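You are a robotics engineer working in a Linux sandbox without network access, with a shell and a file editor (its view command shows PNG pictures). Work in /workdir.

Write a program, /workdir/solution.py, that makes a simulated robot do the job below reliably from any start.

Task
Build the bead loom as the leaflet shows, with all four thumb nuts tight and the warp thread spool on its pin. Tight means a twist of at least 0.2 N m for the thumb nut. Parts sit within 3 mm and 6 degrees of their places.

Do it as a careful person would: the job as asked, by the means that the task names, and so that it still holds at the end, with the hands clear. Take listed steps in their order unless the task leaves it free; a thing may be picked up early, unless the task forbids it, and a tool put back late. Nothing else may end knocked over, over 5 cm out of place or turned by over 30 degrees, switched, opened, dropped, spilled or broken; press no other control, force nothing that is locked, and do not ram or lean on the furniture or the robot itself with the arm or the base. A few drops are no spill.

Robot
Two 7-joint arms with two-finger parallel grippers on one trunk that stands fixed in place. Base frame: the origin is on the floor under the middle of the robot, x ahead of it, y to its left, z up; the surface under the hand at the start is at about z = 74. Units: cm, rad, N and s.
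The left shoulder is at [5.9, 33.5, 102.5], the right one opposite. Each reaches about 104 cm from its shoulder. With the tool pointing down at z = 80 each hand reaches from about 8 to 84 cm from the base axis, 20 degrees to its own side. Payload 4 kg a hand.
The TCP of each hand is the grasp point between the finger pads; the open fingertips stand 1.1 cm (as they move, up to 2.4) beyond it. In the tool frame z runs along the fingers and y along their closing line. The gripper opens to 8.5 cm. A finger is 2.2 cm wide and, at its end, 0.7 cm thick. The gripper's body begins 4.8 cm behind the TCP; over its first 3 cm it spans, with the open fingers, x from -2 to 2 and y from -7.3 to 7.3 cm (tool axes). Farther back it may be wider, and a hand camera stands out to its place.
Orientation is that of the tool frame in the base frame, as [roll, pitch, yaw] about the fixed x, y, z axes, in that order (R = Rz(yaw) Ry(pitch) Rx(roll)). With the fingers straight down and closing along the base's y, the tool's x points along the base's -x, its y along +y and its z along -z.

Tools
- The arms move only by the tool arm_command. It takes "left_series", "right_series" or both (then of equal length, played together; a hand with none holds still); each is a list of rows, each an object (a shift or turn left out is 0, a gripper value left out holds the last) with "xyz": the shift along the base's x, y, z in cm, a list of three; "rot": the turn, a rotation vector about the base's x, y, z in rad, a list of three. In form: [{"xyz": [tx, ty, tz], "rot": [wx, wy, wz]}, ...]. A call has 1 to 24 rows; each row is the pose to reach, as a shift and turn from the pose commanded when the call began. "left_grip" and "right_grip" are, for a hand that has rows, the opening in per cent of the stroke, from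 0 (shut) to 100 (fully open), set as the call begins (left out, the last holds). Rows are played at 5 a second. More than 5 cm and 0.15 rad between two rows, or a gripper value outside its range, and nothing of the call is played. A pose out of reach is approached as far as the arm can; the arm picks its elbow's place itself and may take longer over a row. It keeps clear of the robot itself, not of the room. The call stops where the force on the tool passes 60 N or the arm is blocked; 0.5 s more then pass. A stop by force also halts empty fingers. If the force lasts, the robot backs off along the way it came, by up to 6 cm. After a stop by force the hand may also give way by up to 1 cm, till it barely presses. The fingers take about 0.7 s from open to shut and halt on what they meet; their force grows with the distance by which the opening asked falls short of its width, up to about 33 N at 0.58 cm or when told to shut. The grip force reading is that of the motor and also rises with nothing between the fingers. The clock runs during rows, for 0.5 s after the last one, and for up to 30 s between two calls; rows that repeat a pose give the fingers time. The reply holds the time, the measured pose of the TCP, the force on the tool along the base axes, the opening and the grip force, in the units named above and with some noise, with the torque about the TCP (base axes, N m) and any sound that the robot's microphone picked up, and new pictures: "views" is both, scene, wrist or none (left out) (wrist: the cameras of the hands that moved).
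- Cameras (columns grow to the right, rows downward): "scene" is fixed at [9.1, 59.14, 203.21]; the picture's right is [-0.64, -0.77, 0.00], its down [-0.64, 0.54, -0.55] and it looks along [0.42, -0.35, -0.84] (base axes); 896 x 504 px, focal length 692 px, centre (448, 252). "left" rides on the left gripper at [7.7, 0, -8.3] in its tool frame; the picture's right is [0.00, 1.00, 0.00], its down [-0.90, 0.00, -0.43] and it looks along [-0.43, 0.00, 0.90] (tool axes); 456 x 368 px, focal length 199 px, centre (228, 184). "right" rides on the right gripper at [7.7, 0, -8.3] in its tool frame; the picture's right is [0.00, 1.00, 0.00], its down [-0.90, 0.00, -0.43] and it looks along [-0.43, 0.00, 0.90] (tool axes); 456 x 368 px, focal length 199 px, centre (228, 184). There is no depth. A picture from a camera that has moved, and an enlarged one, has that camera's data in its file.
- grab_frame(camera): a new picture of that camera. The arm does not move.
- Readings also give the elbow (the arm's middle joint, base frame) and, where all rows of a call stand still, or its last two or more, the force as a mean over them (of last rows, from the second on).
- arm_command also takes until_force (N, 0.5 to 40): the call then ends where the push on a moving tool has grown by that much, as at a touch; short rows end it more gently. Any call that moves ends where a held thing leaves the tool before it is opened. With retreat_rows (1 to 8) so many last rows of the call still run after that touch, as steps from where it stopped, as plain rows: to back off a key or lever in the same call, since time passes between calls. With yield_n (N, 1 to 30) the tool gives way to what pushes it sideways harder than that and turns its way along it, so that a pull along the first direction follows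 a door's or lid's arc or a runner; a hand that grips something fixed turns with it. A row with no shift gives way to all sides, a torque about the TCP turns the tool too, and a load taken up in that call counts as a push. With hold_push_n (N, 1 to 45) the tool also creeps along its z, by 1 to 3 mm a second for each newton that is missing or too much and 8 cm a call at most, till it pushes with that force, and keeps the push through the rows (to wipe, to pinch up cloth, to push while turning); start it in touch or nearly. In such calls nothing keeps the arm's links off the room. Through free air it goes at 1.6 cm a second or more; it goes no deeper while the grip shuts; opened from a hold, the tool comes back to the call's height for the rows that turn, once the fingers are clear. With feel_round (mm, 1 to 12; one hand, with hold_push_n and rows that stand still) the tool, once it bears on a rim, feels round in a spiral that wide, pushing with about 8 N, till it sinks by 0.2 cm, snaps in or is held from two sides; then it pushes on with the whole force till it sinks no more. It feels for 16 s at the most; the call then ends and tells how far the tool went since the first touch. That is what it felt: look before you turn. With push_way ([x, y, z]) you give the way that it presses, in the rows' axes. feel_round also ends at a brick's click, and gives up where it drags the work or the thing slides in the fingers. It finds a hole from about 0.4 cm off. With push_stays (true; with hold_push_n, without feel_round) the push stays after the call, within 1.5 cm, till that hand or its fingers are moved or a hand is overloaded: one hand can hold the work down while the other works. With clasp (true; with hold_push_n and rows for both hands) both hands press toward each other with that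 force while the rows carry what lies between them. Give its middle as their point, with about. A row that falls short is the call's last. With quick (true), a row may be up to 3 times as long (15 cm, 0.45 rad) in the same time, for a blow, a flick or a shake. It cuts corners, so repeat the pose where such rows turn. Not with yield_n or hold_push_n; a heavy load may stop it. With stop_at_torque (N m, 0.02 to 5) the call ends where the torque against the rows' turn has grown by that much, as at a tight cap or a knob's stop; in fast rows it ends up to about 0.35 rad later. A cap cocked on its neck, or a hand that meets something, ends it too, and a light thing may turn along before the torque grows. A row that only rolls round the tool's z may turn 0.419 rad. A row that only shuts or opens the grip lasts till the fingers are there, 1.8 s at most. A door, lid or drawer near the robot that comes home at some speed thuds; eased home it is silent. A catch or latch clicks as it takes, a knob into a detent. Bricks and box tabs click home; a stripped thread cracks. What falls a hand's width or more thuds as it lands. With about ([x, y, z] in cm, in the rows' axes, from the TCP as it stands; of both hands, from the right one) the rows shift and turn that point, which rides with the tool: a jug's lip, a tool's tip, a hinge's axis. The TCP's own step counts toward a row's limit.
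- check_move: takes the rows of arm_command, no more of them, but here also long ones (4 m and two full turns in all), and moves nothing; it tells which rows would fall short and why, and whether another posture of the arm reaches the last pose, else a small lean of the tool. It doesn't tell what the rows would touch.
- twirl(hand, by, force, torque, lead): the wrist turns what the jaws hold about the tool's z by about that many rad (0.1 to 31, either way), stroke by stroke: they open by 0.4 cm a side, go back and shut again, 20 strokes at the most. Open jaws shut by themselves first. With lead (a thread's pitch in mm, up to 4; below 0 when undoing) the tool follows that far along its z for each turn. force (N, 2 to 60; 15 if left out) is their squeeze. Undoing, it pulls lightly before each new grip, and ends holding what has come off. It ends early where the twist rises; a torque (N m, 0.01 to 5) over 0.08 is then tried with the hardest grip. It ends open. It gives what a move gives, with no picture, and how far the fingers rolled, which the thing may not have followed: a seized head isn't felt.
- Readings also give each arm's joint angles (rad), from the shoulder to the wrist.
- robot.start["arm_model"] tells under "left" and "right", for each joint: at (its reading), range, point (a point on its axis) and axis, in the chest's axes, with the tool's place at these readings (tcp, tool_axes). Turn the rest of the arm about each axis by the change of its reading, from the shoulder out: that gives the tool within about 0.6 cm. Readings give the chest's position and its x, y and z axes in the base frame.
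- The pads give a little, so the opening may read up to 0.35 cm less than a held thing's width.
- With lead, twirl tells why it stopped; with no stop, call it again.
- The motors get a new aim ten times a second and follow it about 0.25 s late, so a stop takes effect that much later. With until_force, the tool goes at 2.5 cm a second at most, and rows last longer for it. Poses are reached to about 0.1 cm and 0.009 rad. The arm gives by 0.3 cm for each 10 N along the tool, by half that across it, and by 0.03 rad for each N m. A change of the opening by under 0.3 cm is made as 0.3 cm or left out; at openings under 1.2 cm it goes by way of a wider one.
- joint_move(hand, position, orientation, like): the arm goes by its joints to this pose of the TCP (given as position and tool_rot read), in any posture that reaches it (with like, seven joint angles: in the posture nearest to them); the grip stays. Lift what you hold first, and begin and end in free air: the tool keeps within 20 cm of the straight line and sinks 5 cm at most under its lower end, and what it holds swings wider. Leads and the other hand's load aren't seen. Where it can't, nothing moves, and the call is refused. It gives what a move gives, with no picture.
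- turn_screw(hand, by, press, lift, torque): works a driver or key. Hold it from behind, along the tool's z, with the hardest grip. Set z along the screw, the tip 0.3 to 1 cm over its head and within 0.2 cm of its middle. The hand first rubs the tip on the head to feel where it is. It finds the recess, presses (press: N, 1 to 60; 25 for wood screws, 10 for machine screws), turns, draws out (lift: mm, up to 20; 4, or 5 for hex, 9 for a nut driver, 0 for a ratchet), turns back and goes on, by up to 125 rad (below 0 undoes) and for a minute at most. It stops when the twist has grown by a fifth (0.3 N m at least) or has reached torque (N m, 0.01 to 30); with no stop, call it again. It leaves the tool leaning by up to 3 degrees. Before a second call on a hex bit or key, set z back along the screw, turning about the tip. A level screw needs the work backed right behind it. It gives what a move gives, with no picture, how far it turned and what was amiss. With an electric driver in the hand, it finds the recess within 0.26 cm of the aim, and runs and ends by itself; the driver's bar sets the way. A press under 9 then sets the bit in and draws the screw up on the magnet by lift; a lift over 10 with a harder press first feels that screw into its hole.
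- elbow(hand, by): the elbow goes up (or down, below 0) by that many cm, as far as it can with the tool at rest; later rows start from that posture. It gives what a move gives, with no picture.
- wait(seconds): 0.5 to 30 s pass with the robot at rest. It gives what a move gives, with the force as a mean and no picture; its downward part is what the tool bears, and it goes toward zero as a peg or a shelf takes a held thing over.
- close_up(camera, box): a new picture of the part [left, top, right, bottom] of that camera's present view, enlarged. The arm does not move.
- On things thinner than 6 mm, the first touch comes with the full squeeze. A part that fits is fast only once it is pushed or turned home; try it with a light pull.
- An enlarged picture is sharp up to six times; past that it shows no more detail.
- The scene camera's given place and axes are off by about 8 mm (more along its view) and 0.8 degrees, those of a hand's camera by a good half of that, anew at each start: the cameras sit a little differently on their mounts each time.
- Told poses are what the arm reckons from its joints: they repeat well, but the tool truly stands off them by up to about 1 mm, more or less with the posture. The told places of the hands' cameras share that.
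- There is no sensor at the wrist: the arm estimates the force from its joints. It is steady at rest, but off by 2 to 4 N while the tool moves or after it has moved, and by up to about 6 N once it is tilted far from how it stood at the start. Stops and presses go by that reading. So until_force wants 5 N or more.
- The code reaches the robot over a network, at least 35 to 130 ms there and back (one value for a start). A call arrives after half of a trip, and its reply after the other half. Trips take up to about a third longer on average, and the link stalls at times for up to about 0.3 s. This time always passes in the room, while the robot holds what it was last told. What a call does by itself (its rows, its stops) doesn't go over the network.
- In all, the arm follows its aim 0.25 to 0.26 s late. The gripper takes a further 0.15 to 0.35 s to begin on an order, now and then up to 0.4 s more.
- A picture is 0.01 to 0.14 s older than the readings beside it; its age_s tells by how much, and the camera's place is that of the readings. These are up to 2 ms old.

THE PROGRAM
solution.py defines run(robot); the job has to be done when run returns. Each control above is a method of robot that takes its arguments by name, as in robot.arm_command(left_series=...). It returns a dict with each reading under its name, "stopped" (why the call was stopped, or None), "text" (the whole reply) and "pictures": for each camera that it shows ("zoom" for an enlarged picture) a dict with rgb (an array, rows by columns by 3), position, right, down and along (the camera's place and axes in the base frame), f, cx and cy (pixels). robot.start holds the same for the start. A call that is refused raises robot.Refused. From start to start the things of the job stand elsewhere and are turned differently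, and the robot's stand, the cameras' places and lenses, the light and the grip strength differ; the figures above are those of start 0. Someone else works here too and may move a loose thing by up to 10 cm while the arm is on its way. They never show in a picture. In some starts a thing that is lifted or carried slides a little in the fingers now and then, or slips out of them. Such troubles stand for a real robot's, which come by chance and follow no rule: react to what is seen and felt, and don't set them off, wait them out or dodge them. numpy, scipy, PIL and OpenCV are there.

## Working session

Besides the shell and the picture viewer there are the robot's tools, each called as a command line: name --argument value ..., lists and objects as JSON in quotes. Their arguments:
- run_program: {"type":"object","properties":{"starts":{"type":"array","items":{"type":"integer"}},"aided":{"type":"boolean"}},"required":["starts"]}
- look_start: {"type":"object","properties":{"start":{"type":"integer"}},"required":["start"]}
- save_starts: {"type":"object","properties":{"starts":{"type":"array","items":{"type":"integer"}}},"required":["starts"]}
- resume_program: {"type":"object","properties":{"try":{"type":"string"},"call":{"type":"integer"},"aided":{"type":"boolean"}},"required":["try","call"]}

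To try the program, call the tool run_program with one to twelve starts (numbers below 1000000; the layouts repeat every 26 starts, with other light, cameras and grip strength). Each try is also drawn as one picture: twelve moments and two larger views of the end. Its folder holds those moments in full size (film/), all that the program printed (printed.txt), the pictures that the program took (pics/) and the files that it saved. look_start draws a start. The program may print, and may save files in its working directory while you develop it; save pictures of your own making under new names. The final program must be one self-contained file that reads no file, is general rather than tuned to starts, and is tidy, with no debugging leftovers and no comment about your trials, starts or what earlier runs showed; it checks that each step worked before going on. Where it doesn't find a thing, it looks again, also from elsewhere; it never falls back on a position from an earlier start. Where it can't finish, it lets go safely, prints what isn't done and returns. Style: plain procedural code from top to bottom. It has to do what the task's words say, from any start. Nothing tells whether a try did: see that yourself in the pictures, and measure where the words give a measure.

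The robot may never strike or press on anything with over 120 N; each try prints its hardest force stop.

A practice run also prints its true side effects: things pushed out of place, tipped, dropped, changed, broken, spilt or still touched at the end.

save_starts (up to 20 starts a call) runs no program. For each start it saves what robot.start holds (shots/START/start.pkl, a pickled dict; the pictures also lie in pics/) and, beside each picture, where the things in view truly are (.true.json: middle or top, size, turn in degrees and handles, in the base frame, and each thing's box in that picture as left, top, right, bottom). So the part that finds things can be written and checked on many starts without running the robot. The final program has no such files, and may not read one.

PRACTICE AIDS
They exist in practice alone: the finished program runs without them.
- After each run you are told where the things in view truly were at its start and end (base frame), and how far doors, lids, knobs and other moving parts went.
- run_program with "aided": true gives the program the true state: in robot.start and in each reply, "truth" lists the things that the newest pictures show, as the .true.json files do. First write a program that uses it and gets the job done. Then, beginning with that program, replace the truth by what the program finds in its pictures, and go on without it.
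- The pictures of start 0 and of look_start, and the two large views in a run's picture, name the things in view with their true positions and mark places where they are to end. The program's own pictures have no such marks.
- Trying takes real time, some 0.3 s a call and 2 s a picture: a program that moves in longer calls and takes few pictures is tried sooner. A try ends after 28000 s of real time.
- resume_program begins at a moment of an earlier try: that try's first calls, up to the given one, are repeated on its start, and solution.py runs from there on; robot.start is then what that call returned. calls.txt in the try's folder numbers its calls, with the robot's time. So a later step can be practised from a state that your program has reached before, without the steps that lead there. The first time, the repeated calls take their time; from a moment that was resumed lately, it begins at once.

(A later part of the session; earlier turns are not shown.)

```bash
cd /workdir; cat src/d_move.py src/e_plan.py
```

```text
# ---------------------------------------------------------------- moving the arms

SIGN = {"left": 1, "right": -1}
SHOULDERS = {hand: np.array([6, 33 * SIGN[hand], 102.5]) for hand in HANDS}
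UPPER_ARM = 42
FOREARM = 31.4
WRIST = 31  # from the wrist to the TCP
REACH = 72.4  # from the shoulder to the wrist
STROKE = 8.52
CARRY = 10.4  # over the table, clear of all that stands on it but the leaflet

arms = {hand: {} for hand in HANDS}  # for each: the measured and the commanded pose, the opening, what it holds


class Trouble(Exception):
    """A step didn't work out."""


def note(reply):
    for hand, arm in arms.items():
        if hand + "_position" in reply:
            turn = Rotation.from_euler("xyz", reply[hand + "_tool_rot"]).as_rotvec()
            arm.update(tool=make_pose(reply[hand + "_position"], turn), width=reply[hand + "_width"],
                       force=np.array(reply[hand + "_ft_force"]), squeeze=reply[hand + "_gripper_force"],
                       roll=-SIGN[hand] * reply[hand + "_joint angles"][6])
            arm["joints"] = reply[hand + "_joint angles"]  #D
    return reply


def call(control, **arguments):
    """Uses one of the robot's controls and notes the readings."""
    try:
        return note(getattr(world["robot"], control)(**arguments))
    except world["robot"].Refused as refusal:
        raise Trouble(f"{control} was refused ({refusal})") from refusal


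def tool_pose(position, heading, lean=(0, 0, 0)):
    """The tool pointing down with its camera toward heading, then leant by a level rotation vector."""
    return make_pose(position, lean) @ make_pose(turn=heading * UP) @ make_pose(turn=(np.pi, 0, 0))


def tilted(position, heading, tilt):
    """The tool with its fingers swung toward the camera's side by tilt."""
    return tool_pose(position, heading, tilt * np.array([np.sin(heading), -np.cos(heading), 0]))


def heading_and_lean(tool, near):
    axis = np.array([tool[1, 2], -tool[0, 2], 0])
    lean = axis * np.arctan2(norm(axis), -tool[2, 2]) / (norm(axis) + 1e-12)
    return near + wrap(yaw_of(make_pose(turn=-lean) @ tool) - near), lean


def wrist_of(hand, tool):
    return tool[:3, 3] - WRIST * tool[:3, 2] - SHOULDERS[hand]


def bearing(hand, tool):
    wrist = wrist_of(hand, tool)
    return np.arctan2(wrist[1], wrist[0])


def wrist_bend(hand, tool):
    """How far the tool is bent down from the line of the forearm, with the elbow up."""
    wrist = wrist_of(hand, tool)
    dip = np.arccos(min((norm(wrist) ** 2 + FOREARM ** 2 - UPPER_ARM ** 2) / (2 * norm(wrist) * FOREARM), 1))
    return np.arctan2(-tool[2, 2], tool[:2, 2] @ wrist[:2] / norm(wrist[:2])) - dip + np.arcsin(wrist[2] / norm(wrist))


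def strain(hand, tool, reach=REACH):
    """How awkward this pose is for the arm: 0 if easy, inf if out of its reach."""
    wrist = wrist_of(hand, tool)
    if norm(wrist) > reach or norm(wrist[:2]) < 20 or SIGN[hand] * wrist[1] < -58:
        return np.inf
    roll, bend = abs(heading_and_lean(tool, bearing(hand, tool))[0] - bearing(hand, tool)), wrist_bend(hand, tool)
    if roll > 2.7 or bend > 1.9:
        return np.inf
    return (0.4 * max(norm(wrist) - 68, 0) + 0.15 * max(40 - norm(wrist[:2]), 0) + 2 * max(roll - 1.9, 0) + 0.1 * roll
            + 0.05 * max(-SIGN[hand] * wrist[1] - 35, 0) + 5 * max(0.2 - bend, 0))


def between(hand, start, goal, pace=4.0):
    """The poses of a straight move. The wrist rolls the way that keeps it off its stops."""
    roll = arms[hand]["roll"] if start is arms[hand]["aim"] else 0
    first, first_lean = heading_and_lean(start, bearing(hand, start) + roll)
    hardly_turns = norm(turn_of(goal @ inverse(start))) < 0.1 and norm(goal[:2, 3] - start[:2, 3]) < 3
    last, last_lean = heading_and_lean(goal, first if hardly_turns else bearing(hand, goal))
    shift = goal[:3, 3] - start[:3, 3]
    count = int(max(norm(shift) / pace, (abs(last - first) + norm(last_lean - first_lean)) / 0.14)) + 1
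    return [tool_pose(start[:3, 3] + t * shift, first + t * (last - first), first_lean + t * (last_lean - first_lean))
            for t in np.arange(1, count + 1) / count]


def lose_aim(hand):
    """After a move that the robot has steered itself, the measured pose stands in for the commanded one."""
    arms[hand].update(aim=arms[hand]["tool"], doubt=1.0)


def play(hand, poses, **options):
    """Plays the poses as one call. Keeps track of the commanded pose, and of what the hand holds."""
    arm = arms[hand]
    start = arm["aim"]
    rows = [{"xyz": (pose[:3, 3] - start[:3, 3]).tolist(), "rot": turn_of(pose @ inverse(start)).tolist()} for pose in poses]
    reply = call("arm_command", **{hand + "_series": rows}, **options)
    arm["aim"] = poses[-1]
    way, got = poses[-1][:3, 3] - start[:3, 3], arm["tool"][:3, 3] - start[:3, 3]
    if reply["stopped"] and "until_force" in options:
        arm["aim"] = shifted(start, way * (got @ way) / (way @ way + 1e-9))
    elif reply["stopped"] or "hold_push_n" in options:
        lose_aim(hand)
    if arm["held"] and "left the tool" in (reply["stopped"] or ""):
        call("wait", seconds=1.0)
    if arm["held"] and arm["width"] < arm["grasp"]["least"] - 0.3:
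        kind, arm["held"] = arm["held"]["kind"], None
        world["lost_near"] = arm["tool"][:3, 3] - got * min(1, 14 / (norm(got) + 1e-9))  # the stop comes late
        raise Trouble(f"the {kind} has slipped out of the fingers")
    return reply


def follow(hand, poses, **options):
    """Plays any number of poses. False if the tool was stopped on the way."""
    for first in range(0, len(poses), 24):
        reply = play(hand, poses[first:first + 24], **options)
        if reply["stopped"]:
            if 'changed by as much' not in reply['stopped']: print('   stopped', hand, poses[-1][:3, 3], reply['stopped'])  #D
            return False
    return True


def press(hand, goal, force, pace=0.3):
    """Moves the tool straight toward the goal till it touches something. True if it did."""
    return not follow(hand, between(hand, arms[hand]["aim"], goal, pace), until_force=force)


def go(hand, goal, pace=4.0):
    """Moves the tool straight to the goal through free air. False if it was stopped or fell short."""
    arm = arms[hand]
    for _ in range(2):
        if not follow(hand, between(hand, arm["aim"], goal, pace)):
            return False
        miss = inverse(goal) @ arm["tool"]
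        if norm(miss[:3, 3]) < 0.45 and norm(turn_of(miss)) < 0.04:
            # The mean of many readings tells best where the commanded pose is.
            arm["aim"] = goal @ make_pose(arm["doubt"] * miss[:3, 3], arm["doubt"] * turn_of(miss))
            arm["doubt"] = max(arm["doubt"] / (1 + arm["doubt"]), 0.2)
            return True
        print('   short', hand, goal[:3, 3], miss[:3, 3], turn_of(miss), arm['joints'])  #D
        lose_aim(hand)
    return False


def must_go(hand, goal, pace=4.0):
    if not go(hand, goal, pace):
        raise Trouble(f"the {hand} arm didn't get to where it was sent")


def set_opening(hand, width):
    play(hand, [arms[hand]["aim"]], **{hand + "_grip": float(np.clip(100 * width / STROKE, 0, 100))})


def look(hand):
    """A view from the hand's camera, once the arm has come to rest."""
    reply = play(hand, [arms[hand]["aim"]], views="wrist")
    view = make_view(hand, reply["pictures"][hand], arms[hand]["width"])
    return dict(view, carried=moving_things(hand, view["tool"])[1:])


def all_things():
    """What stands on the table, as far as known."""
    return [world["base"]] + world["fitted"] + world["loose"] + world["fixtures"]


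def moving_things(hand, tool):
    """The hand, and what it holds, with the tool at this pose."""
    arm = arms[hand]
    return [hand_at(tool, arm["width"])] + ([make_thing(arm["held"]["kind"], tool @ arm["in_hand"])] if arm["held"] else [])


def clearance(things, obstacles, limit=3.0):
    return min([gap(thing, obstacle, limit) for thing in things for obstacle in obstacles], default=limit)


def rise(hand):
    """Lifts the hand straight up to where it can travel."""
    aim = arms[hand]["aim"]
    short = CARRY - lowest(moving_things(hand, aim))
    if short > 0.3:
        go(hand, shifted(aim, short * UP), 2.0)


def travel(hand, goal):
    """Takes the hand to the goal above the parts, round the leaflet if need be."""
    rise(hand)
    start = arms[hand]["aim"]
    ends = [moving_things(hand, end) for end in (start, goal)]
    room = min([2.5] + [clearance(end, world["fixtures"]) - 0.3 for end in ends])
    height = min([CARRY] + [lowest(end) for end in ends]) - 1.5
    reach = max(REACH, norm(wrist_of(hand, start))) + 0.8
    routes = [[start, goal]] + [[start, shifted(start, shift), shifted(goal, shift), goal]
                                for up in (0, 5, 12, 20) for back in (0, 4, 8, 14, 22) for shift in [(-back, 0, up)]]
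    for route in routes:
        poses = [pose for first, last in zip(route, route[1:]) for pose in between(hand, first, last, 3.0)]
        if all(norm(wrist_of(hand, pose)) < reach and lowest(moving_things(hand, pose)) > height
               and clearance(moving_things(hand, pose), world["fixtures"]) >= room for pose in poses):
            if len(route) > 2: print('   detour', route[1][:3, 3] - start[:3, 3])  #D
            for pose in route[1:]:
                must_go(hand, pose)
            return
    raise Trouble("there is no free way for the hand")


def take_posture(hand, tool):
    """Takes the hand to this upright pose by the joints, with the elbow up and the wrist amid its range."""
    try:
        call("joint_move", hand=hand, position=tool[:3, 3].tolist(), orientation=[np.pi, 0, 0],
             like=[-0.2, 0.4, -0.2, 1.4, 0.1, 1.35, 0])
        arms[hand].update(aim=tool, doubt=0.5)
    except Trouble:
        must_go(hand, tool)


def park(hand):
    if not arms[hand]["parked"]:
        travel(hand, tilted((50, 44 * SIGN[hand], world["table"] + 28), 1.6 * SIGN[hand], -0.2))
        arms[hand]["parked"] = True


def take_turn(hand):
    """Gets the other hand out of this one's way."""
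    park("left" if hand == "right" else "right")
    arms[hand]["parked"] = False


# ---------------------------------------------------------------- choosing grasps

# For each part: its width in the jaws, and how high in its own frame the fingertips may end.
GRIPS = {"side": (1.6, (1.6, 2.5)), "rail": (1.6, (0.2,)), "roller": (2.4, (-0.95,)), "bridge": (1.4, (1.4,)),
         "nut": (2.55, (0.45,)), "spool": (3.15, (1.8,)), "stud": (0.6, (3.0,))}

# For each part that can be set upright again: its width along x, and where the jaws can take it so.
PIVOTS = {"side": (4.5, ((-12.25, 0, 4.05), (12.25, 0, 4.05))), "bridge": (7.0, ((0, 0, 2.4),)),
          "nut": (2.55, ((0, 0, 1.08),)), "spool": (3.15, ((0, 0, 2.5),))}
TAKE_MARGINS = (0.3, 0.55, 0.9)  # between each finger and the part
PUT_MARGINS = (0.3, 0.5)


def make_grasp(width, point, tilt, lean=0.0, cost=0.0, across=False):
    """A grasp in a part's frame. The fingertips end at the height of the point; the jaws close along y, or across."""
    tool = make_pose(turn=(lean, 0, 0)) @ tilted((0, 0, 0), 0, tilt)
    tool = make_pose(turn=across * np.pi / 2 * UP) @ tool
    pads = np.array(point) + (np.cos(tilt) + 0.75 * abs(np.sin(tilt))) * UP
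    return {"tool": shifted(tool, pads - (tip_reach(width) - 1) * tool[:3, 2]), "width": width, "least": width - 0.3,
            "cost": cost + 3 * abs(tilt) + 12 * abs(lean), "square": lean == 0 and not across, "lie": 0, "margin": np.inf}


def upright_grasps(kind):
    """The ways to take an upright part. Those that aren't square only serve to fetch it from afar."""
    width, heights = GRIPS[kind]
    tilts = (0, 0.15, 0.3, 0.45, 0.6, 0.75)
    shifts = (0, 3, -3) if kind in ("side", "rail") else (0,)
    grasps = [make_grasp(width, (x, 0, z), tilt, cost=0.5 * abs(x) + 2 * (z - heights[0]))
              for x in shifts for z in heights for tilt in tilts]
    if kind in ("side", "rail", "bridge"):
        grasps += [make_grasp(width, (x, 0, heights[0] + 1.25 * abs(lean)), tilt, lean, 0.3 * abs(x))
                   for x in ((0,) if kind == "bridge" else (0, -6, -11)) for tilt in (0, 0.3, 0.6)
                   for lean in (0.15, -0.15, 0.3, -0.3, 0.42, -0.42)]
        grasps += [dict(make_grasp(width, (x, 0, heights[0]), tilt, cost=0.5 * abs(x)), square=False)
                   for x in (-7, -11) for tilt in tilts if kind != "bridge"]
    if kind == "roller":
        grasps += [make_grasp(7.0, (0, 0, z), tilt, cost=3, across=True)
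                   for tilt, z in ((0.3, 0.3), (0.5, 0.15), (0.7, 0.05), (0.9, -0.1))]
    if kind == "nut":
        grasps = [dict(grasp, square=index == 0) for index, grasp in enumerate(grasps)]
    return grasps


def pivot_grasps(kind, lie):
    """The ways to take a part that has fallen over, with the jaws closing along the line about which it has to turn.

    The "lie" of each is the angle at which it can set the part down: near enough to upright (to lying, if it is upside
    down) for it to settle there, or else the one that it has.
    """
    width, points = PIVOTS[kind]
    goal = 0 if lie < 2 else LIES[kind][-2]
    grasps = []
    for point, side, swing in product(points, (-1, 1), np.arange(-0.6, 0.8, 0.1)):
        if kind not in ROUND and side * swing < -0.01:  # its teeth can only be reached from their open side
            continue
        options = []
        for depth in (0.9, 0.6, 0.35, 0.1):
            tool = make_pose(point, (-lie, 0, 0)) @ tilted((0, 0, 0), side * np.pi / 2, swing)
            tool = tool @ make_pose((0, 0, depth - tip_reach(width)))
            clear = [angle for angle in (goal, goal + 0.1, goal + 0.2, goal + 0.28, lie)
                     if -0.65 < swing - side * (lie - angle) < 1.0
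                     and lowest([hand_at(resting(kind, angle) @ tool, width)]) > 0.14]
            if lie in clear:
                cost = 2 * abs(swing) + 3 * (0.9 - depth) + (12 if clear[0] == lie else 6 * (clear[0] - goal))
                options.append({"tool": tool, "width": width, "least": width - 0.3, "cost": cost, "square": False,
                                "lie": clear[0], "margin": 0.35 if kind == "side" else np.inf})
        grasps += sorted(options, key=lambda grasp: grasp["cost"])[:1]
    return grasps


def tipping_grasps():
    """The ways to take a rail that stands on its flank, and to set it down past its balance."""
    frames = [make_pose(turn=(-np.pi / 2, 0, 0)) @ make_pose((0, -0.6, -0.8), heading * UP) for heading in (0, np.pi)]
    return [dict(grasp, tool=frame @ grasp["tool"], square=False, lie=0.85, margin=0.3)
            for frame in frames for grasp in (make_grasp(1.2, (0, 0, 1.1), tilt) for tilt in (0, 0.3, 0.6))]


@lru_cache(maxsize=None)
def plucking_grasps(kind, lie):
    """The ways to take a part across its length at any angle, and to set it down at the same one."""
    grasps = []
    for heading in np.arange(0, turn_period(kind, lie) - 0.01, np.pi / 6 if kind in ROUND else np.pi):
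        frame = make_pose(turn=(-lie, 0, 0)) @ make_pose(turn=heading * UP)
        corners = apply(inverse(frame), SHAPES[kind]["corners"])
        low, high = corners.min(0), corners.max(0)
        size, middle = high - low, (low + high) / 2
        shifts = (0, 3, -3, 7, -7) if size[0] > 20 else (0, 2, -2) if size[0] > 10 else (0, 0.5, -0.5)
        for x, depth, tilt, lean in product(shifts, (0.8, 0.55), (0, 0.3, -0.3, 0.6), (0, 0.25, -0.25, 0.5, -0.5)):
            point = (middle[0] + x, middle[1], high[2] - depth * size[2] + 1.25 * abs(lean))
            grasp = make_grasp(size[1] + 0.5 * abs(lean), point, tilt, lean, 12 + 4 * abs(x) / size[0] ** 0.5 - depth)
            grasps.append(dict(grasp, tool=frame @ grasp["tool"], least=0.9, square=False, lie=lie))
    return grasps


@lru_cache(maxsize=None)
def grasps_of(kind, lie=0):
    if lie == 0:
        return upright_grasps(kind)
    if lie not in LIES[kind]:
        return []
    return pivot_grasps(kind, lie) if kind in PIVOTS else tipping_grasps()


def alike(kind, pose, lie=0):
    """The poses in which the part looks the same as in this one."""
    return [pose @ make_pose(turn=turn * UP) for turn in np.arange(0, 6.28, turn_period(kind, lie))]


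def overhead(kind, pose, grasp):
    """The tool's pose at the height of travel, straight over where it holds the part."""
    tool = pose @ grasp["tool"]
    return shifted(tool, max(CARRY - lowest([make_thing(kind, pose), hand_at(tool, grasp["width"])]), 0) * UP)


def reach_cost(hand, kind, pose, grasp):
    tool = pose @ grasp["tool"]
    if norm(wrist_of(hand, tool)) > REACH:
        return np.inf
    return max(strain(hand, tool), strain(hand, overhead(kind, pose, grasp)))


def free_opening(pose, grasp, obstacles, margins):
    """The widest opening, by these margins, with which the hand can come straight down to the grasp; or None."""
    tool, widest = pose @ grasp["tool"], None
    obstacles = sorted(obstacles, key=lambda thing: norm(centre_of(thing) - tool[:3, 3]))
    for opening in [min(grasp["width"] + 2 * min(margin, grasp["margin"]), STROKE) for margin in margins]:
        hands = [hand_at(shifted(tool, height * UP), opening) for height in (0, 2, 4.5, 8)]
        if lowest(hands[:1]) < 0.1 or any(gap(hand, thing, room) < room for hand in hands for thing in obstacles
                                          for room in [1.2 if thing["kind"] == "leaflet" else 0.12]):
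            break
        widest = opening
    return widest


def reachable_ends(hand, kind, pose, grasp, lie=0):
    """The alike poses at which the hand reaches this grasp, each with its cost, the easiest first."""
    ends = [(reach_cost(hand, kind, same, grasp), same) for same in alike(kind, pose, lie)]
    return sorted([end for end in ends if end[0] < np.inf], key=lambda end: end[0])


def free_end(ends, grasp, obstacles, margins):
    """The first of these ends that leaves room for the hand: its pose and the opening; or None."""
    for _, pose in ends:
        opening = free_opening(pose, grasp, obstacles, margins)
        if opening:
            return {"pose": pose, "opening": opening}
    return None


def grasp_cost(hand, grasp):
    """Grasps that have gone wrong before come later."""
    return grasp["cost"] + 0.5 * world["failures"].count((hand, id(grasp))) ** 2


def plan_direct(parts, seat):
    """The easiest way to take one of these parts and set it in its seat with the same grasp, or None."""
    kind, options = parts[0]["kind"], []
    for hand in HANDS:
        for grasp in [grasp for grasp in grasps_of(kind) if grasp["square"]]:
            puts = reachable_ends(hand, kind, seat, grasp)
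            for part in [part for part in parts if puts and part["lie"] == 0]:
                takes = reachable_ends(hand, kind, part["pose"], grasp)
                if takes:
                    cost = grasp_cost(hand, grasp) + takes[0][0] + puts[0][0] + 0.02 * norm(centre_of(part) - seat[:3, 3])
                    options.append((cost, hand, part, grasp, takes, puts))
    for _, hand, part, grasp, takes, puts in sorted(options, key=lambda option: option[0]):
        obstacles = without(all_things(), part)
        take = free_end(takes, grasp, obstacles, TAKE_MARGINS)
        put = take and free_end(puts, grasp, obstacles, PUT_MARGINS)
        if put:
            return {"hand": hand, "part": part, "grasp": grasp, "take": take, "put": put}
    return None


def ways_to_take(parts, things):
    """The ways in which a hand can take one of these parts, the easiest first."""
    options = []
    for part in parts:
        kind, lie = part["kind"], part["lie"]
        grasps = grasps_of(kind, lie) + (plucking_grasps(kind, lie) if lie or is_stray(part) else [])
        for hand, grasp in product(HANDS, grasps):
            takes = reachable_ends(hand, kind, part["pose"], grasp, lie)
            if takes:
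                options.append((grasp_cost(hand, grasp) + takes[0][0], hand, part, grasp, takes))
    for _, hand, part, grasp, takes in sorted(options, key=lambda option: option[0]):
        take = free_end(takes, grasp, without(things, part), TAKE_MARGINS)
        if take:
            yield {"hand": hand, "part": part, "grasp": grasp, "take": take}


def free_ground(obstacles):
    """For each cell of the table's map, how far it is to the nearest obstacle or to the table's edge."""
    free = world["top"].astype(np.uint8)
    for thing in obstacles:
        rows, columns = cell_of(apply(thing["pose"], thing["shape"]["corners"]))
        cv2.fillConvexPoly(free, cv2.convexHull(np.c_[columns, rows].astype(np.int32)), 0)
    return cv2.distanceTransform(free, cv2.DIST_L2, 3) * CELL


def free_spot(hand, kind, pose, grasp, lie, obstacles, onward=()):
    """Where the hand can set the part on the table at this angle, near this pose; or None.

    onward lists hands with grasps, one of which has to reach the part there.
    """
    room, rest = free_ground(obstacles), resting(kind, lie)
    spots = GRID[::8, ::8][room[::8, ::8] > 4]
    found = []
    for spot in spots[np.argsort(norm(spots - pose[:2, 3]))]:
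        for turn in np.arange(-3.2, 3, 0.4):
            there = make_pose((*spot, 0), (yaw_of(pose) + turn) * UP) @ rest
            if room[cell_of(apply(there, SHAPES[kind]["edges"][::7, :3]))].min() < 2.5:
                continue
            cost = 0.15 * norm(spot - pose[:2, 3]) + 0.5 * abs(turn) + reach_cost(hand, kind, there, grasp)
            if onward and cost < np.inf:
                sames = alike(kind, there, lie)
                cost += min(strain(other, shifted(same @ way["tool"], CARRY * UP), REACH - 1) + way["cost"]
                            for other, way in onward for same in sames[::len(sames) // 6 + 1])
            if cost < np.inf:
                found.append((cost, there))
        if len(found) > 250:
            break
    put = free_end(sorted(found, key=lambda end: end[0]), grasp, obstacles, PUT_MARGINS)
    return put and dict(put, lie=lie)


def next_grasps(part, seat):
    """The hands and grasps for a part's next move: to its seat or, if it has fallen over, upright."""
    kind, lie = part["kind"], part["lie"]
    ways = sorted(product(HANDS, grasps_of(kind, lie)), key=lambda way: way[1]["cost"])
    if lie:
        return [(hand, grasp) for hand, grasp in ways if grasp["lie"] != lie][:4]
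    return [(hand, grasp) for hand, grasp in ways
            if seat is not None and grasp["square"] and reachable_ends(hand, kind, seat, grasp)][:8]


def plan_relay(parts, seat=None, keep_out=()):
    """A way to move one of these parts to a free spot on the table, setting it upright if need be; or None."""
    tried = []
    for plan in ways_to_take(parts, all_things()):
        hand, part, grasp = plan["hand"], plan["part"], plan["grasp"]
        if (hand, id(grasp)) not in tried and len(tried) < 12:
            tried.append((hand, id(grasp)))
            onward = next_grasps(part, seat) if grasp["lie"] == part["lie"] else ()
            obstacles = without(all_things(), part) + list(keep_out)
            plan["put"] = free_spot(hand, part["kind"], plan["take"]["pose"], grasp, grasp["lie"], obstacles, onward)
            if plan["put"]:
                return plan
    return None


def plan_slide(part):
    """The shortest way to draw a part, with the shut fingers on its top, to where it can be taken; or None."""
    obstacles, corners = without(all_things(), part), apply(part["pose"], part["shape"]["corners"])
    top = np.r_[centre_of(part)[:2], corners[:, 2].max()]

    def moved(shift):
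        return dict(part, pose=shifted(part["pose"], shift))

    room = min(clearance([moved(0.4 * UP)], obstacles), 0.3) - 0.1
    for length, angle in product((1.2, 2.5, 5, 9, 15, 22), yaw_of(part["pose"]) + np.arange(12) * np.pi / 6):
        shift = length * np.array([np.cos(angle), np.sin(angle), 0])
        way = [moved(share * shift + 0.4 * UP) for share in np.linspace(0.1, 1.1, 8)]
        if clearance(way, obstacles) < room or not world["top"][cell_of(corners + 1.5 * shift)].all():
            continue
        if all(any(ways_to_take([moved(share * shift)], obstacles)) for share in (0.7, 1)):
            for tilt, heading, hand in product((0, 0.3, 0.6), np.arange(-1.6, 1.7, 0.4), HANDS):
                grasp, ends = make_grasp(0, (0, 0, 0), tilt), [make_pose(top + step, heading * UP) for step in (0, shift)]
                if all(reach_cost(hand, "nut", end, grasp) < 3 and free_opening(end, grasp, obstacles, (0.2,)) for end in ends):
                    return {"hand": hand, "part": part, "tool": ends[0] @ grasp["tool"], "shift": shift}
    return None
```

```bash
cd /workdir; cat src/f_job.py
```

```text
# ---------------------------------------------------------------- keeping track of the table

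def missing(kind):
    held = [arm["held"] for arm in arms.values() if arm["held"]]
    return COUNTS[kind] - sum(thing["kind"] == kind for thing in all_things() + held)


def forget(part):
    """Takes note that this loose part has to be sought again."""
    world["loose"], world["lost_near"] = without(world["loose"], part), centre_of(part)


def move_loom(pose):
    """Takes the base to be at this pose, and with it all that has been fitted."""
    shift = pose @ inverse(world["base"]["pose"])
    for thing in [world["base"]] + world["fitted"]:
        thing["pose"] = shift @ thing["pose"]


def locate_loom(views, anywhere=False):
    """Measures the loom anew, as one thing. False if it doesn't show."""
    loom, others = joined([world["base"]] + world["fitted"]), world["loose"] + world["fixtures"]
    stayed, moved = dict(loom), dict(loom)
    confirm(views, stayed, others, reaches=(0.3, 0.15))
    confirm(views, moved, others)
    found = moved if moved["score"] > stayed["score"] + 0.02 else stayed
    if anywhere and found["score"] < 0.7:
        found = max(found, find_loom(views, loom, world["fixtures"]) or found, key=lambda guess: guess["score"])
    print('   loom %.2f %.2f %.2f' % (stayed['score'], moved['score'], found['score']), (inverse(loom['pose']) @ found['pose'])[:2, 3], '%.4f' % turn_of(inverse(loom['pose']) @ found['pose'])[2], found.get('spread', [0, 0])[:2])  #D
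    if found["score"] > LEAST_SCORE["base"]:
        move_loom(found["pose"])
    return found["score"] > LEAST_SCORE["base"]


def check_loom(hand, views):
    """Measures the loom in these views, or else from farther off. It has to be about where it was."""
    before = world["base"]["pose"]
    if not locate_loom(views):
        locate_loom(views_of(hand, centre_of(world["base"]), height=27), anywhere=True)
        raise Trouble("the base didn't show where it was")
    if norm(apply(world["base"]["pose"] - before, SHAPES["base"]["corners"])).max() > 2:
        raise Trouble("the base has been moved")


def review(views, parts):
    """Measures these loose parts anew, and forgets those that are gone."""
    for part in parts:
        others, trial = without(all_things(), part), dict(part)
        match = colour_match(views, part, others)
        if match is None:
            continue
        if confirm(views, trial, others) > LEAST_SCORE[part["kind"]]:
            part.update(trial)
        elif match < 0.3:
            print('   gone', part['kind'], centre_of(part), match, trial['score'])  #D
            forget(part)


def survey_poses(hand):
    """Places from which the camera sees the table; all of them are higher than the leaflet."""
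    s, z = SIGN[hand], world["table"]
    return [tilted((50, 38 * s, z + 31), 0, 0), tilted((64, 44 * s, z + 33), 0, 0.5),
            tilted((64, 6 * s, z + 32), -0.3 * s, 0.7), tilted((48, 6 * s, z + 31), -1.4 * s, 0.2),
            tilted((52, 26 * s, z + 31), 1.3 * s, 0.3)]


def views_of(hand, point, headings=(0, -1.6, 1.3), height=19, aside=0):
    """Views of a point from some sides, as far as the arm gets there: from above, or aslant from this far aside."""
    take_turn(hand)
    inward = (SHOULDERS[hand] - point)[:2] / norm((SHOULDERS[hand] - point)[:2])
    views = []
    for heading in SIGN[hand] * np.array(headings):
        for back in range(0 if aside else 4, 44, 2):
            near = point[:2] + back * inward + aside * np.array([np.cos(heading), np.sin(heading)])
            tool = tilted((*near, world["table"] + height), heading, 0 if aside else 0.25)
            if strain(hand, tool, REACH - 1) < np.inf and clearance(moving_things(hand, tool), world["fixtures"]) > 2.5:
                travel(hand, tool)
                views.append(look(hand))
                break
    return views


def nearer_hand(point):
    return "left" if point[1] > centre_of(world["base"])[1] / 2 else "right"


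def find_missing(views):
    """Adds the missing parts that show in these views, after a close look at how each one rests."""
    for kind in COUNTS:
        for _ in range(missing(kind)):
            part = find_part(views, kind, all_things(), LIES[kind])
            if part is None:
                break
            print('   found', kind, centre_of(part), '%.2f' % part['score'], part['lie'])  #D
            if len(LIES[kind]) > 1:
                hand = nearer_hand(centre_of(part))
                set_opening(hand, STROKE)
                part = best_lie(views_of(hand, centre_of(part), (-2.2, -0.7, 0.7, 2.2), 12, 9), part, all_things())
            if part is not None:
                print('   rests', kind, centre_of(part), '%.2f' % part['score'], part['lie'], '%.2f' % yaw_of(part['pose']))  #D
                world["loose"].append(part)


def find_strays(views, point):
    """Adds the missing parts that lie on or against other things, after a look at this point from all round."""
    hand = nearer_hand(point)
    set_opening(hand, STROKE)
    views = views[-3:] + views_of(hand, point, np.array([-2.4, -1.4, 0, 1.4, 2.4]) + np.random.uniform(-0.2, 0.2), 20, 12)
    for kind in COUNTS:
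        for _ in range(missing(kind)):
            part = find_stray(views, kind, all_things(), point)
            if part is None:
                break
            print('   stray', kind, centre_of(part), '%.2f' % part['score'], '%.2f' % part['lie'], '%.2f' % yaw_of(part['pose']))  #D
            world["loose"].append(part)


def survey():
    """Views of the whole table."""
    views = []
    for hand in HANDS:
        take_turn(hand)
        set_opening(hand, STROKE)
        for tool in survey_poses(hand):
            travel(hand, shifted(tool, np.r_[np.random.uniform(-3, 3, 2), 0]))
            views.append(look(hand))
    return views


def search():
    """Looks for missing parts: where one has just been lost, then all over the table and round the loom."""
    places = [None] if world["lost_near"] is None else [world["lost_near"], None]
    world["loose"] = [part for part in world["loose"] if not is_stray(part)]
    world["lost_near"] = None
    for point in places:
        if point is None:
            views = survey()
        else:
            set_opening(nearer_hand(point), STROKE)
            views = views_of(nearer_hand(point), point, height=24)
        locate_loom(views, anywhere=True)
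        review(views, world["loose"])
        find_missing(views)
        if any(map(missing, COUNTS)):
            find_strays(views, centre_of(world["base"]) if point is None else point)
        if not any(map(missing, COUNTS)):
            return


def get_ready(robot):
    """Brings both arms into their working posture, surveys the table and calibrates the cameras."""
    world.update(robot=robot, table=74.0, mount={hand: NOMINAL_MOUNT for hand in HANDS},
                 top=np.ones(GRID.shape[:2], bool), base=None, fitted=[], loose=[], fixtures=[], failures=[],
                 doubts=[], lost_near=None)
    note(robot.start)
    pictures = {hand: [robot.start["pictures"][hand]] for hand in HANDS}
    for arm in arms.values():
        arm.update(aim=arm["tool"], doubt=1.0, held=None, parked=False)
    for hand in HANDS:
        take_posture(hand, survey_poses(hand)[0])
    for shift in ((0, 0, 0), (-3, 3, 5)):
        for hand in HANDS:
            for tool in survey_poses(hand):
                go(hand, shifted(tool, shift))
                pictures[hand].append(play(hand, [arms[hand]["aim"]], views="wrist")["pictures"][hand])
            go(hand, survey_poses(hand)[0])
        world["gains"] = {hand: colour_cast(pictures[hand]) for hand in HANDS}
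        views = [make_view(hand, picture, STROKE) for hand in HANDS for picture in pictures[hand]]
        base = world["base"] = find_loom(views, make_thing("base", np.eye(4)), [])
        if base is not None:
            break
    else:
        raise Trouble("the base isn't to be seen")
    calibrate(views, [base], (2.0, 1.2, 0.6, 0.3))
    world["top"] = table_top(views, base)
    leaflet = find_leaflet(views, [base])
    world["fixtures"] = [leaflet] if leaflet else []
    for kind, count in COUNTS.items():
        for _ in range(count):
            part = find_part(views, kind, all_things(), (0,))
            world["loose"] += [part] if part else []
    print('   found', [(t['kind'], round(float(t['score']), 2)) for t in world['loose']], leaflet and leaflet['pose'][:2, 3])  #D
    for hand in HANDS:
        close = views_of(hand, centre_of(base) + (0, 8 * SIGN[hand], 0), (1.4, 0, -1.4, -2.6), 15)
        review(close, world["loose"])
        calibrate([view for view in views if view["hand"] == hand] + close, [base] + world["loose"], (0.6, 0.3, 0.15, 0.15))
        print('mount', hand, (inverse(NOMINAL_MOUNT) @ world['mount'][hand])[:3, 3], turn_of(inverse(NOMINAL_MOUNT) @ world['mount'][hand]))  #D


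# ---------------------------------------------------------------- taking and putting down

def look_at_part(hand, part, grasp):
    """Measures the part from where the hand is about to take it. It has to be about where it was."""
    tool, above = part["pose"] @ grasp["tool"], overhead(part["kind"], part["pose"], grasp)
    behind = tool @ make_pose((0, 0, (above[2, 3] - tool[2, 3]) / tool[2, 2]))
    is_free = strain(hand, behind) < np.inf and clearance([hand_at(behind, STROKE)], world["fixtures"]) > 2
    travel(hand, behind if is_free else above)
    set_opening(hand, STROKE)
    views, before = [look(hand)], dict(part)
    if confirm(views, dict(part), without(all_things(), part)) < 0.6:
        print('   second look', confirm(views, dict(part), without(all_things(), part)))  #D
        views += views_of(hand, centre_of(part), (-1.2, 1.2))
    part["score"] = 0
    review(views, [near for near in world["loose"] if gap(near, part, 6) < 6])
    print('   seen', part['kind'], '%.2f' % part['score'], centre_of(part), centre_of(part) - centre_of(before))  #D
    if part["score"] == 0:
        forget(part)
    if part["score"] == 0 or norm(centre_of(part) - centre_of(before)) > 1.5:
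        raise Trouble(f"the {part['kind']} isn't where it was")


def close_on(hand, kind, pose, grasp, opening):
    """Comes down on the thing and grips it. False if the hand meets something on the way or doesn't get hold of it."""
    arm, tool = arms[hand], pose @ grasp["tool"]
    travel(hand, overhead(kind, pose, grasp))
    set_opening(hand, opening)
    if press(hand, tool, 9, 0.5) and norm(arm["tool"][:3, 3] - tool[:3, 3]) > 0.3:
        print('   met something', (arm['tool'] - tool)[:3, 3], arm['force'])  #D
        return False
    set_opening(hand, 0)
    print('   grip', hand, kind, arm['width'], (inverse(tool) @ arm['tool'])[:3, 3], turn_of(inverse(tool) @ arm['tool']), arm['joints'])  #D
    if grasp["least"] < arm["width"] < grasp["width"] + (0.3 if grasp["square"] else 1.5):
        return True
    set_opening(hand, opening)
    return False


def take(plan):
    hand, part, grasp = plan["hand"], plan["part"], plan["grasp"]
    arm, kind = arms[hand], part["kind"]
    part["pose"] = plan["take"]["pose"]
    take_turn(hand)
    if not is_stray(part):
        look_at_part(hand, part, grasp)
    opening = free_opening(part["pose"], grasp, without(all_things(), part), TAKE_MARGINS)
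    if opening is None:
        raise Trouble(f"there is no room to take the {kind}")
    if not close_on(hand, kind, part["pose"], grasp, opening):
        forget(part)
        raise Trouble(f"the fingers didn't get hold of the {kind}")
    # Shutting the jaws has centred the part between them; the rest of the arm's miss stays.
    miss = inverse(arm["tool"]) @ part["pose"] @ grasp["tool"]
    arm.update(held=part, grasp=grasp, source={"pose": part["pose"], "opening": opening, "lie": part["lie"]},
               in_hand=make_pose(miss[:3, 3] * (1, 0, 1), turn_of(miss) * (0, 1, 0)) @ inverse(grasp["tool"]))
    world["loose"] = without(world["loose"], part)
    rise(hand)


def look_holding(hand):
    """A view with a part in the hand. Notes how the part has slid in the fingers, if it clearly has."""
    arm, view = arms[hand], look(hand)
    if arm["grasp"]["square"]:
        part, bare = view["carried"][0], dict(view, carried=[])
        kept, slid = dict(part), dict(part)
        confirm([bare], kept, all_things(), (0.04, 0, 0.04, 0, 0.003, 0), (0.15,))
        confirm([bare], slid, all_things(), (0.6, 0, 0.6, 0, 0.15, 0), (0.8, 0.4, 0.2, 0.15))
        slide = inverse(part["pose"]) @ slid["pose"]
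        print('   held %.2f %.2f' % (kept['score'], slid['score']), slide[[0, 2], 3], '%.3f' % turn_of(slide)[1], slid['spread'][[0, 2, 4]], 'w', arm['width'])  #D
        if slid["score"] > max(kept["score"] + 0.15, 0.5) and norm(slide[:3, 3]) + 3 * norm(turn_of(slide)) > 0.35:
            print('   SLID')  #D
            view["carried"], arm["in_hand"] = [slid], inverse(view["tool"]) @ slid["pose"]
    return view


def let_go(hand, opening, back=0.0):
    """Opens the fingers, draws them back along their length by so much, and lifts the hand."""
    arms[hand]["held"] = None
    set_opening(hand, max(opening, arms[hand]["width"] + 0.5))
    if back:
        go(hand, arms[hand]["aim"] @ make_pose((0, 0, -back)), 0.5)
    rise(hand)


def put_down(hand, put):
    """Sets the held part on the table. If that is to change how it rests, it has to be sought there."""
    arm = arms[hand]
    part = dict(arm["held"], pose=put["pose"])
    travel(hand, overhead(part["kind"], put["pose"], arm["grasp"]))
    look_holding(hand)
    tool = put["pose"] @ inverse(arm["in_hand"])
    if strain(hand, tool, REACH + 0.6) == np.inf or lowest([hand_at(tool, put["opening"])]) < 0:
        tool = put["pose"] @ arm["grasp"]["tool"]
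    go(hand, shifted(tool, 3 * UP), 2.0)
    press(hand, shifted(tool, -0.15 * UP), 6)
    print('   put', (arm['tool'] - tool)[:3, 3], arm['width'], arm['joints'])  #D
    settles = put["lie"] != part["lie"] or is_stray(part)
    let_go(hand, put["opening"], 2.0 * settles)
    world["loose"].append(part)
    if settles:
        forget(part)
        travel(hand, survey_poses(hand)[0])
        take_posture(hand, survey_poses(hand)[0])


def relay(plan):
    print('relay', plan['hand'], plan['part']['kind'], centre_of(plan['part']), '->', plan['put']['pose'][:2, 3], 'cost %.1f' % plan['grasp']['cost'], plan['grasp']['square'], plan['part']['lie'], plan['grasp']['lie'])  #D
    world["plan"] = plan
    take(plan)
    put_down(plan["hand"], plan["put"])


def slide(plan):
    """Draws a part over the table with the shut fingers on its top. Then it has to be sought again."""
    hand, part, arm = plan["hand"], plan["part"], arms[plan["hand"]]
    print('slide', hand, part['kind'], centre_of(part), plan['shift'])  #D
    take_turn(hand)
    travel(hand, shifted(plan["tool"], (CARRY - lowest([hand_at(plan["tool"], 0)])) * UP))
    set_opening(hand, 0)
    if press(hand, shifted(plan["tool"], -0.5 * UP), 6):
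        follow(hand, between(hand, arm["aim"], shifted(arm["aim"], plan["shift"]), 0.7), hold_push_n=8, push_way=[0, 0, -1])
< truncated lines 311-342 >
...     for stud in apply(base, [(x, y, 0) for x, y in STUDS]))


def plan_drag():
    """The shortest pull that brings the studs within reach, with the parts that lie in its way."""
    loom, options = joined([world["base"]] + world["fitted"]), []
    for angle in np.arange(-0.6, 0.61, 0.2):
        shifts = [length * np.array([-np.cos(angle), np.sin(angle), 0]) for length in np.arange(1, 20, 0.5)]
        shift = next((shift for shift in shifts if studs_in_reach(shifted(loom["pose"], shift), 1.2)), None)
        if shift is not None:
            swept = [dict(loom, pose=shifted(loom["pose"], share * shift)) for share in (0.5, 1.15)]
            in_way = [part for part in world["loose"] if clearance([part], swept) < 1.5]
            off_table = not world["top"][cell_of(apply(swept[1]["pose"], SHAPES["base"]["corners"]))].all()
            options.append((norm(shift) + 4 * abs(angle) + 8 * len(in_way) + 30 * off_table, shift, swept, in_way))
    if not options:
        raise Trouble("the base is out of reach")
    return min(options, key=lambda option: option[0])[1:]


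def drag_base():
    """Clears the way and pulls the base nearer by the stud that is next to its middle."""
    shift, swept, in_way = plan_drag()
    print('drag', shift, [part['kind'] for part in in_way])  #D
    if in_way:
        plan = plan_relay(in_way[:1], keep_out=swept)
        if plan is None:
            raise Trouble(f"a {in_way[0]['kind']} lies in the base's way")
        return relay(plan)
    seat = min((loom_seat(-STUD, y, 0) for y in (-STUD, STUD)), key=lambda seat: (world["base"]["pose"] @ seat)[0, 3])
    options = [(cost + grasp["cost"], hand, grasp, pose) for hand in HANDS for grasp in grasps_of("stud")[:4]
               for cost, pose in reachable_ends(hand, "stud", world["base"]["pose"] @ seat, grasp)]
    for _, hand, grasp, pose in sorted(options, key=lambda option: option[0]):
        if free_opening(pose, grasp, world["loose"] + world["fixtures"], (1.0,)):
            break
    else:
        raise Trouble("no hand can get at the base's stud")
    seat = inverse(world["base"]["pose"]) @ pose
    check_loom(hand, views_of(hand, pose[:3, 3], (0,)))
    if not close_on(hand, "stud", world["base"]["pose"] @ seat, grasp, 2.6):
        raise Trouble("the fingers didn't get hold of the base's stud")
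    start = arms[hand]["tool"]
    press(hand, shifted(arms[hand]["aim"], shift), 20, 0.5)
    move_loom(shifted(world["base"]["pose"], (arms[hand]["tool"] - start)[:3, 3] * (1, 1, 0)))
    let_go(hand, 2.6)
    locate_loom(views_of(hand, centre_of(world["base"]), (0, -1.4)), anywhere=True)


# ---------------------------------------------------------------- building the loom

# The leaflet's steps: the part, its seats in the loom's frame, and how high it is when it begins to go in.
STEPS = [
    ("side", [loom_seat(0, y, BASE_TOP) for y in (-STUD, STUD)], STUD_TOP),
    ("roller", [loom_seat(x, 0, BASE_TOP + 3.52, np.pi / 2) for x in (-ROLLER_X, ROLLER_X)], BASE_TOP + 5.3),
    ("bridge", [loom_seat(x, 0, BASE_TOP + 2.75, np.pi / 2) for x in (-BRIDGE_X, BRIDGE_X)], BASE_TOP + 4),
    ("rail", [loom_seat(0, y, BASE_TOP + 4) for y in (-STUD, STUD)], STUD_TOP),
    ("nut", [loom_seat(x, y, BASE_TOP + 5.2) for x, y in STUDS], STUD_TOP),
    ("spool", [loom_seat(PIN_X, 0, BASE_TOP)], PIN_TOP),
]

TIGHT_AIM = 0.3  # N m, well over the 0.2 that is asked for
TWIST_PER_SQUEEZE = 0.0075  # N m for each N of the grip, when the pads begin to slip on a nut
TWIST_PER_STROKE = 0.02  # N m that a slow stroke with slipping pads adds


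def true_seat(kind, seat, views):
    """Where the part belongs. Rollers and bridges lie in the sides, which have some play on their studs."""
    pose = world["base"]["pose"] @ seat
    if kind in ("roller", "bridge"):
        sides = [dict(thing) for thing in world["fitted"] if thing["kind"] == "side"]
        others = [thing for thing in all_things() if thing["kind"] != "side"]
        fit(views, sides, (0.05, 0.05, 0.01, 0.005, 0.001, 0.01), others, (0.3, 0.15))
        notches = [apply(side["pose"], [(seat[0, 3], 0, 0), (-seat[0, 3], 0, 0)]) for side in sides]
        notches = [pair[norm(pair - pose[:3, 3]).argmin()] for pair in notches]
        pose = shifted(pose, (np.mean(notches, 0) - pose[:3, 3]) * (1, 1, 0))
    return pose


def wiggle(hand, tool, size):
    """Pushes the held part down lightly while it goes round in a spiral and turns a little to and fro."""
    start = shifted(tool, (arms[hand]["aim"][2, 3] - tool[2, 3]) * UP)
    angles = np.arange(1, 24) * 0.82
    poses = [make_pose(start[:3, 3] + size * angle / angles[-1] * np.array([np.cos(angle), np.sin(angle), 0]),
                       0.06 * size * np.sin(0.6 * angle) * UP) @ shifted(start, -start[:3, 3]) for angle in angles]
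    play(hand, poses + [start], hold_push_n=5, push_way=[0, 0, -1])


def lower_in(hand, tool, slack):
    """Lowers the held part till it sits, feeling for the way where it catches. False if it stays over slack too high."""
    arm = arms[hand]
    for size in (0, 0.2, 0.35, 0.35):
        if size:
            wiggle(hand, tool, size)
        press(hand, shifted(tool, -0.3 * UP), 6)
        print('   pushed', size, 'left %.2f' % (arm['tool'][2, 3] - tool[2, 3]), (arm['tool'] - tool)[:2, 3], arm['force'])  #D
        if arm["tool"][2, 3] - tool[2, 3] < slack:
            return True
    return False


def roll(hand, angle, pace, **options):
    """Turns the tool about its own axis, clockwise as seen from behind it."""
    steps = np.linspace(0, angle, int(abs(angle) / pace) + 2)[1:]
    follow(hand, [arms[hand]["aim"] @ make_pose(turn=step * UP) for step in steps], **options)


def start_thread(hand, tool, feel):
    """Sets the nut on its stud and turns it under a light push. True if it then holds against a light pull."""
    arm = arms[hand]
    press(hand, tool, 6, 0.15)
    print('   touched %.2f' % (arm['tool'][2, 3] - tool[2, 3]), (arm['tool'] - tool)[:2, 3])  #D
    if feel:
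        wiggle(hand, tool, 0.3)
    for share in (0.5, 1):
        roll(hand, share * (arm["roll"] + 2.6), 0.15, hold_push_n=5)
        print('   rolled %.2f' % (arm['tool'][2, 3] - tool[2, 3]), (arm['tool'] - tool)[:2, 3], '%.2f' % arm['roll'], arm['force'])  #D
    readings = []
    for lift in (0.25, 0.3, -0.3):
        play(hand, [shifted(arm["aim"], lift * UP)] * 3)
        readings.append(arm["tool"][2, 3] + 0.03 * arm["force"][2])
    print('   pull test %.2f' % (readings[1] - readings[0]))  #D
    return readings[1] - readings[0] < 0.08


def insert(hand, seat, entry):
    """Carries the held part to its seat and lowers it in, measuring the loom and the part on the way."""
    arm = arms[hand]
    kind, depth = arm["held"]["kind"], entry - seat[2, 3]
    top = overhead(kind, world["base"]["pose"] @ seat, arm["grasp"])
    views = []
    for forward in (8, 5, 2, 0):
        tool = shifted(top, forward * top[:3, 0] * (1, 1, 0) + 4 * UP)
        if strain(hand, tool) < np.inf and clearance(moving_things(hand, tool), world["fixtures"]) > 2.5:
            travel(hand, tool)
            views.append(look_holding(hand))
            break
    travel(hand, top)
    views.append(look_holding(hand))
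    check_loom(hand, views)
    for attempt in range(2):
        tool = true_seat(kind, seat, views) @ inverse(arm["in_hand"])
        must_go(hand, shifted(tool, (depth + 1.5) * UP), 2.0)
        views = views[:2 * (attempt == 0)] + [look_holding(hand)]
        check_loom(hand, views)
        tool = true_seat(kind, seat, views) @ inverse(arm["in_hand"])
        if kind == "nut" and (norm(arm["in_hand"][:2, 3]) > 0.2 or arm["in_hand"][2, 2] > -0.998):
            raise Trouble("the nut has slid in the fingers")
        must_go(hand, shifted(tool, (depth + 2) * UP), 2.0)
        must_go(hand, shifted(tool, (depth + 0.7) * UP), 0.5)
        print('   miss', (arm['tool'] - tool)[:2, 3], turn_of(inverse(tool) @ arm['tool']))  #D
        if start_thread(hand, tool, attempt > 0) if kind == "nut" else lower_in(hand, tool, max(0.35, depth / 5)):
            return
        go(hand, shifted(arm["aim"], (tool[2, 3] + depth + 1.5 - arm["aim"][2, 3]) * UP), 0.5)
    raise Trouble(f"the {kind} doesn't go in")


def tighten(hand, height):
    """Runs the nut down its stud till the twist rises, then turns it on with the hardest grip while the pads slip.

    height is that of the tool with the nut home. True if the twist was felt both before and after the hard strokes.
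    """
    arm, was_home = arms[hand], False
    arm["held"] = None
    for _ in range(8):
        stopped = call("twirl", hand=hand, by=20, lead=1.0, torque=0.13)["stopped"] or ""
        is_home = "rose to the torque" in stopped or "turns too hard" in stopped
        print('   twirl', arm['tool'][:3, 3], '%.2f' % height, stopped, NUTS())  #D
        lose_aim(hand)
        start = tool_pose((*arm["tool"][:2, 3], height + 0.15), bearing(hand, arm["tool"]) + 1.5)
        go(hand, start, 1.0)
        if is_home and was_home:
            return True
        twist, was_home = 0, is_home
        while is_home and twist < TIGHT_AIM:
            set_opening(hand, 0)
            twist = max(twist, TWIST_PER_SQUEEZE * arm["squeeze"]) + TWIST_PER_STROKE
            roll(hand, 3, 0.032)
            print('   hard stroke', arm['squeeze'], '%.2f' % twist, NUTS())  #D
            set_opening(hand, 3.6)
            go(hand, start)
    return False


def measure_seated(hand, kind, seat):
    """The part as it shows in or near its seat, or None; and whether it is within the task's limits."""
    set_opening(hand, STROKE)
    views = [look(hand)]
    for more in (False, True):
        if more:
            views += views_of(hand, (world["base"]["pose"] @ seat)[:3, 3], (-1.2, 1.2))
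        part = make_thing(kind, world["base"]["pose"] @ seat)
        world["fitted"].append(part)
        locate_loom(views)
        world["fitted"].pop()
        score = confirm(views, part, all_things(), (0.3, 0.3, 0.3 * (kind in ROUND), 0, 0, 0.03), (0.6, 0.3, 0.15))
        error = inverse(world["base"]["pose"] @ seat) @ part["pose"]
        print('   seated %.2f' % score, error[:3, 3], turn_of(error))  #D
        if score > 0.45 and norm(error[:2, 3]) < 0.3 and abs(error[2, 3]) < 0.45 and norm(turn_of(error)) < 0.08:
            return part, True
    return (part if score > 0.45 else None), False


def seat_part(plan, seat, entry):
    """Takes a part, sets it in its seat and checks that it is there."""
    hand, kind = plan["hand"], plan["part"]["kind"]
    put = inverse(world["base"]["pose"]) @ plan["put"]["pose"]
    if kind == "nut":  # wind the wrist back, so that the first turn can be a long one
        wound = bearing(hand, plan["put"]["pose"] @ plan["grasp"]["tool"]) + 2
        put = put @ make_pose(turn=(wound - yaw_of(plan["put"]["pose"])) * UP)
    print('fit', kind, hand, 'cost %.2f' % plan['grasp']['cost'], centre_of(plan['part']), '->', plan['put']['pose'][:2, 3], plan['take']['opening'], plan['put']['opening'])  #D
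    world["plan"] = plan
    take(plan)
    insert(hand, put, entry)
    is_tight = kind == "nut" and tighten(hand, (world["base"]["pose"] @ put @ plan["grasp"]["tool"])[2, 3])
    let_go(hand, plan["put"]["opening"])
    part, is_seated = measure_seated(hand, kind, put)
    if is_seated or is_tight:
        world["fitted"].append(dict(make_thing(kind, world["base"]["pose"] @ put), seat=seat))
        world["doubts"] += ["a nut may not be tight"] * (kind == "nut" and not is_tight)
    elif part is not None:
        world["loose"].append(part)
        raise Trouble(f"the {kind} doesn't sit right")
    else:
        world["lost_near"] = (world["base"]["pose"] @ put)[:3, 3]
        raise Trouble(f"the {kind} isn't in its seat")


def next_move(kind, seat, entry):
    """One move toward filling this seat: a search, pulling the base nearer, moving a loose part, or seating one."""
    strays = [part for part in world["loose"] if is_stray(part)]
    parts = strays or [part for part in world["loose"] if part["kind"] == kind]
    if world["lost_near"] is not None or not parts:
        return search()
    if not strays and not world["fitted"] and not studs_in_reach(world["base"]["pose"], 0.3):
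        return drag_base()
    plan = None if strays else plan_direct(parts, world["base"]["pose"] @ seat)
    if plan is not None:
        return seat_part(plan, seat, entry)
    neighbours = [part for part in without(world["loose"], parts[0]) if gap(part, parts[0]) < 2.2]
    plan = plan_relay(parts, None if strays else world["base"]["pose"] @ seat) or plan_relay(neighbours)
    if plan is not None:
        return relay(plan)
    plan = plan_slide(parts[0])
    if plan is not None:
        return slide(plan)
    forget(parts[0])
    raise Trouble(f"no hand can get at the {parts[0]['kind']}")


def is_filled(seat):
    return any(thing["seat"] is seat for thing in world["fitted"])


def build():
    for kind, seats, entry in STEPS:
        for seat in sorted(seats, key=lambda seat: -(world["base"]["pose"] @ seat)[0, 3]):
            for _ in range(18):
                world["plan"] = None
                try:
                    next_move(kind, seat, entry)
                except Trouble as trouble:
                    print(f"Trying again: {trouble}.")
                    if world["plan"]:
                        world["failures"].append((world["plan"]["hand"], id(world["plan"]["grasp"])))
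                    clear_hands()
                if is_filled(seat):
                    break
            else:
                raise Trouble(f"a {kind} couldn't be fitted")


def inspect_loom():
    """Takes a last look at the whole loom, and notes the parts that don't show in their seats."""
    hand = nearer_hand(centre_of(world["base"]))
    set_opening(hand, STROKE)
    views = views_of(hand, centre_of(world["base"]), height=24)
    locate_loom(views, anywhere=True)
    matches = [(part["kind"], colour_match(views, part, all_things())) for part in world["fitted"]]
    print('   inspected', [(kind, match and round(float(match), 2)) for kind, match in matches])  #D
    world["doubts"] += [f"a {kind} doesn't show in its seat" for kind, match in matches if match is not None and match < 0.3]


def run(robot):
    try:
        get_ready(robot)
        build()
        inspect_loom()
    except Trouble as trouble:
        world["doubts"].append(str(trouble))
        clear_hands()
    for hand in HANDS:
        try:
            park(hand)
            if not arms[hand]["held"]:
                set_opening(hand, STROKE)
        except Trouble as trouble:
            print(f"The hand stays where it is: {trouble}.")
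    undone = world["doubts"] + [f"a {kind} isn't fitted" for kind, seats, _ in STEPS for seat in seats if not is_filled(seat)]
    print(f"The loom isn't finished: {'; '.join(undone)}." if undone else "The loom is built.")
```

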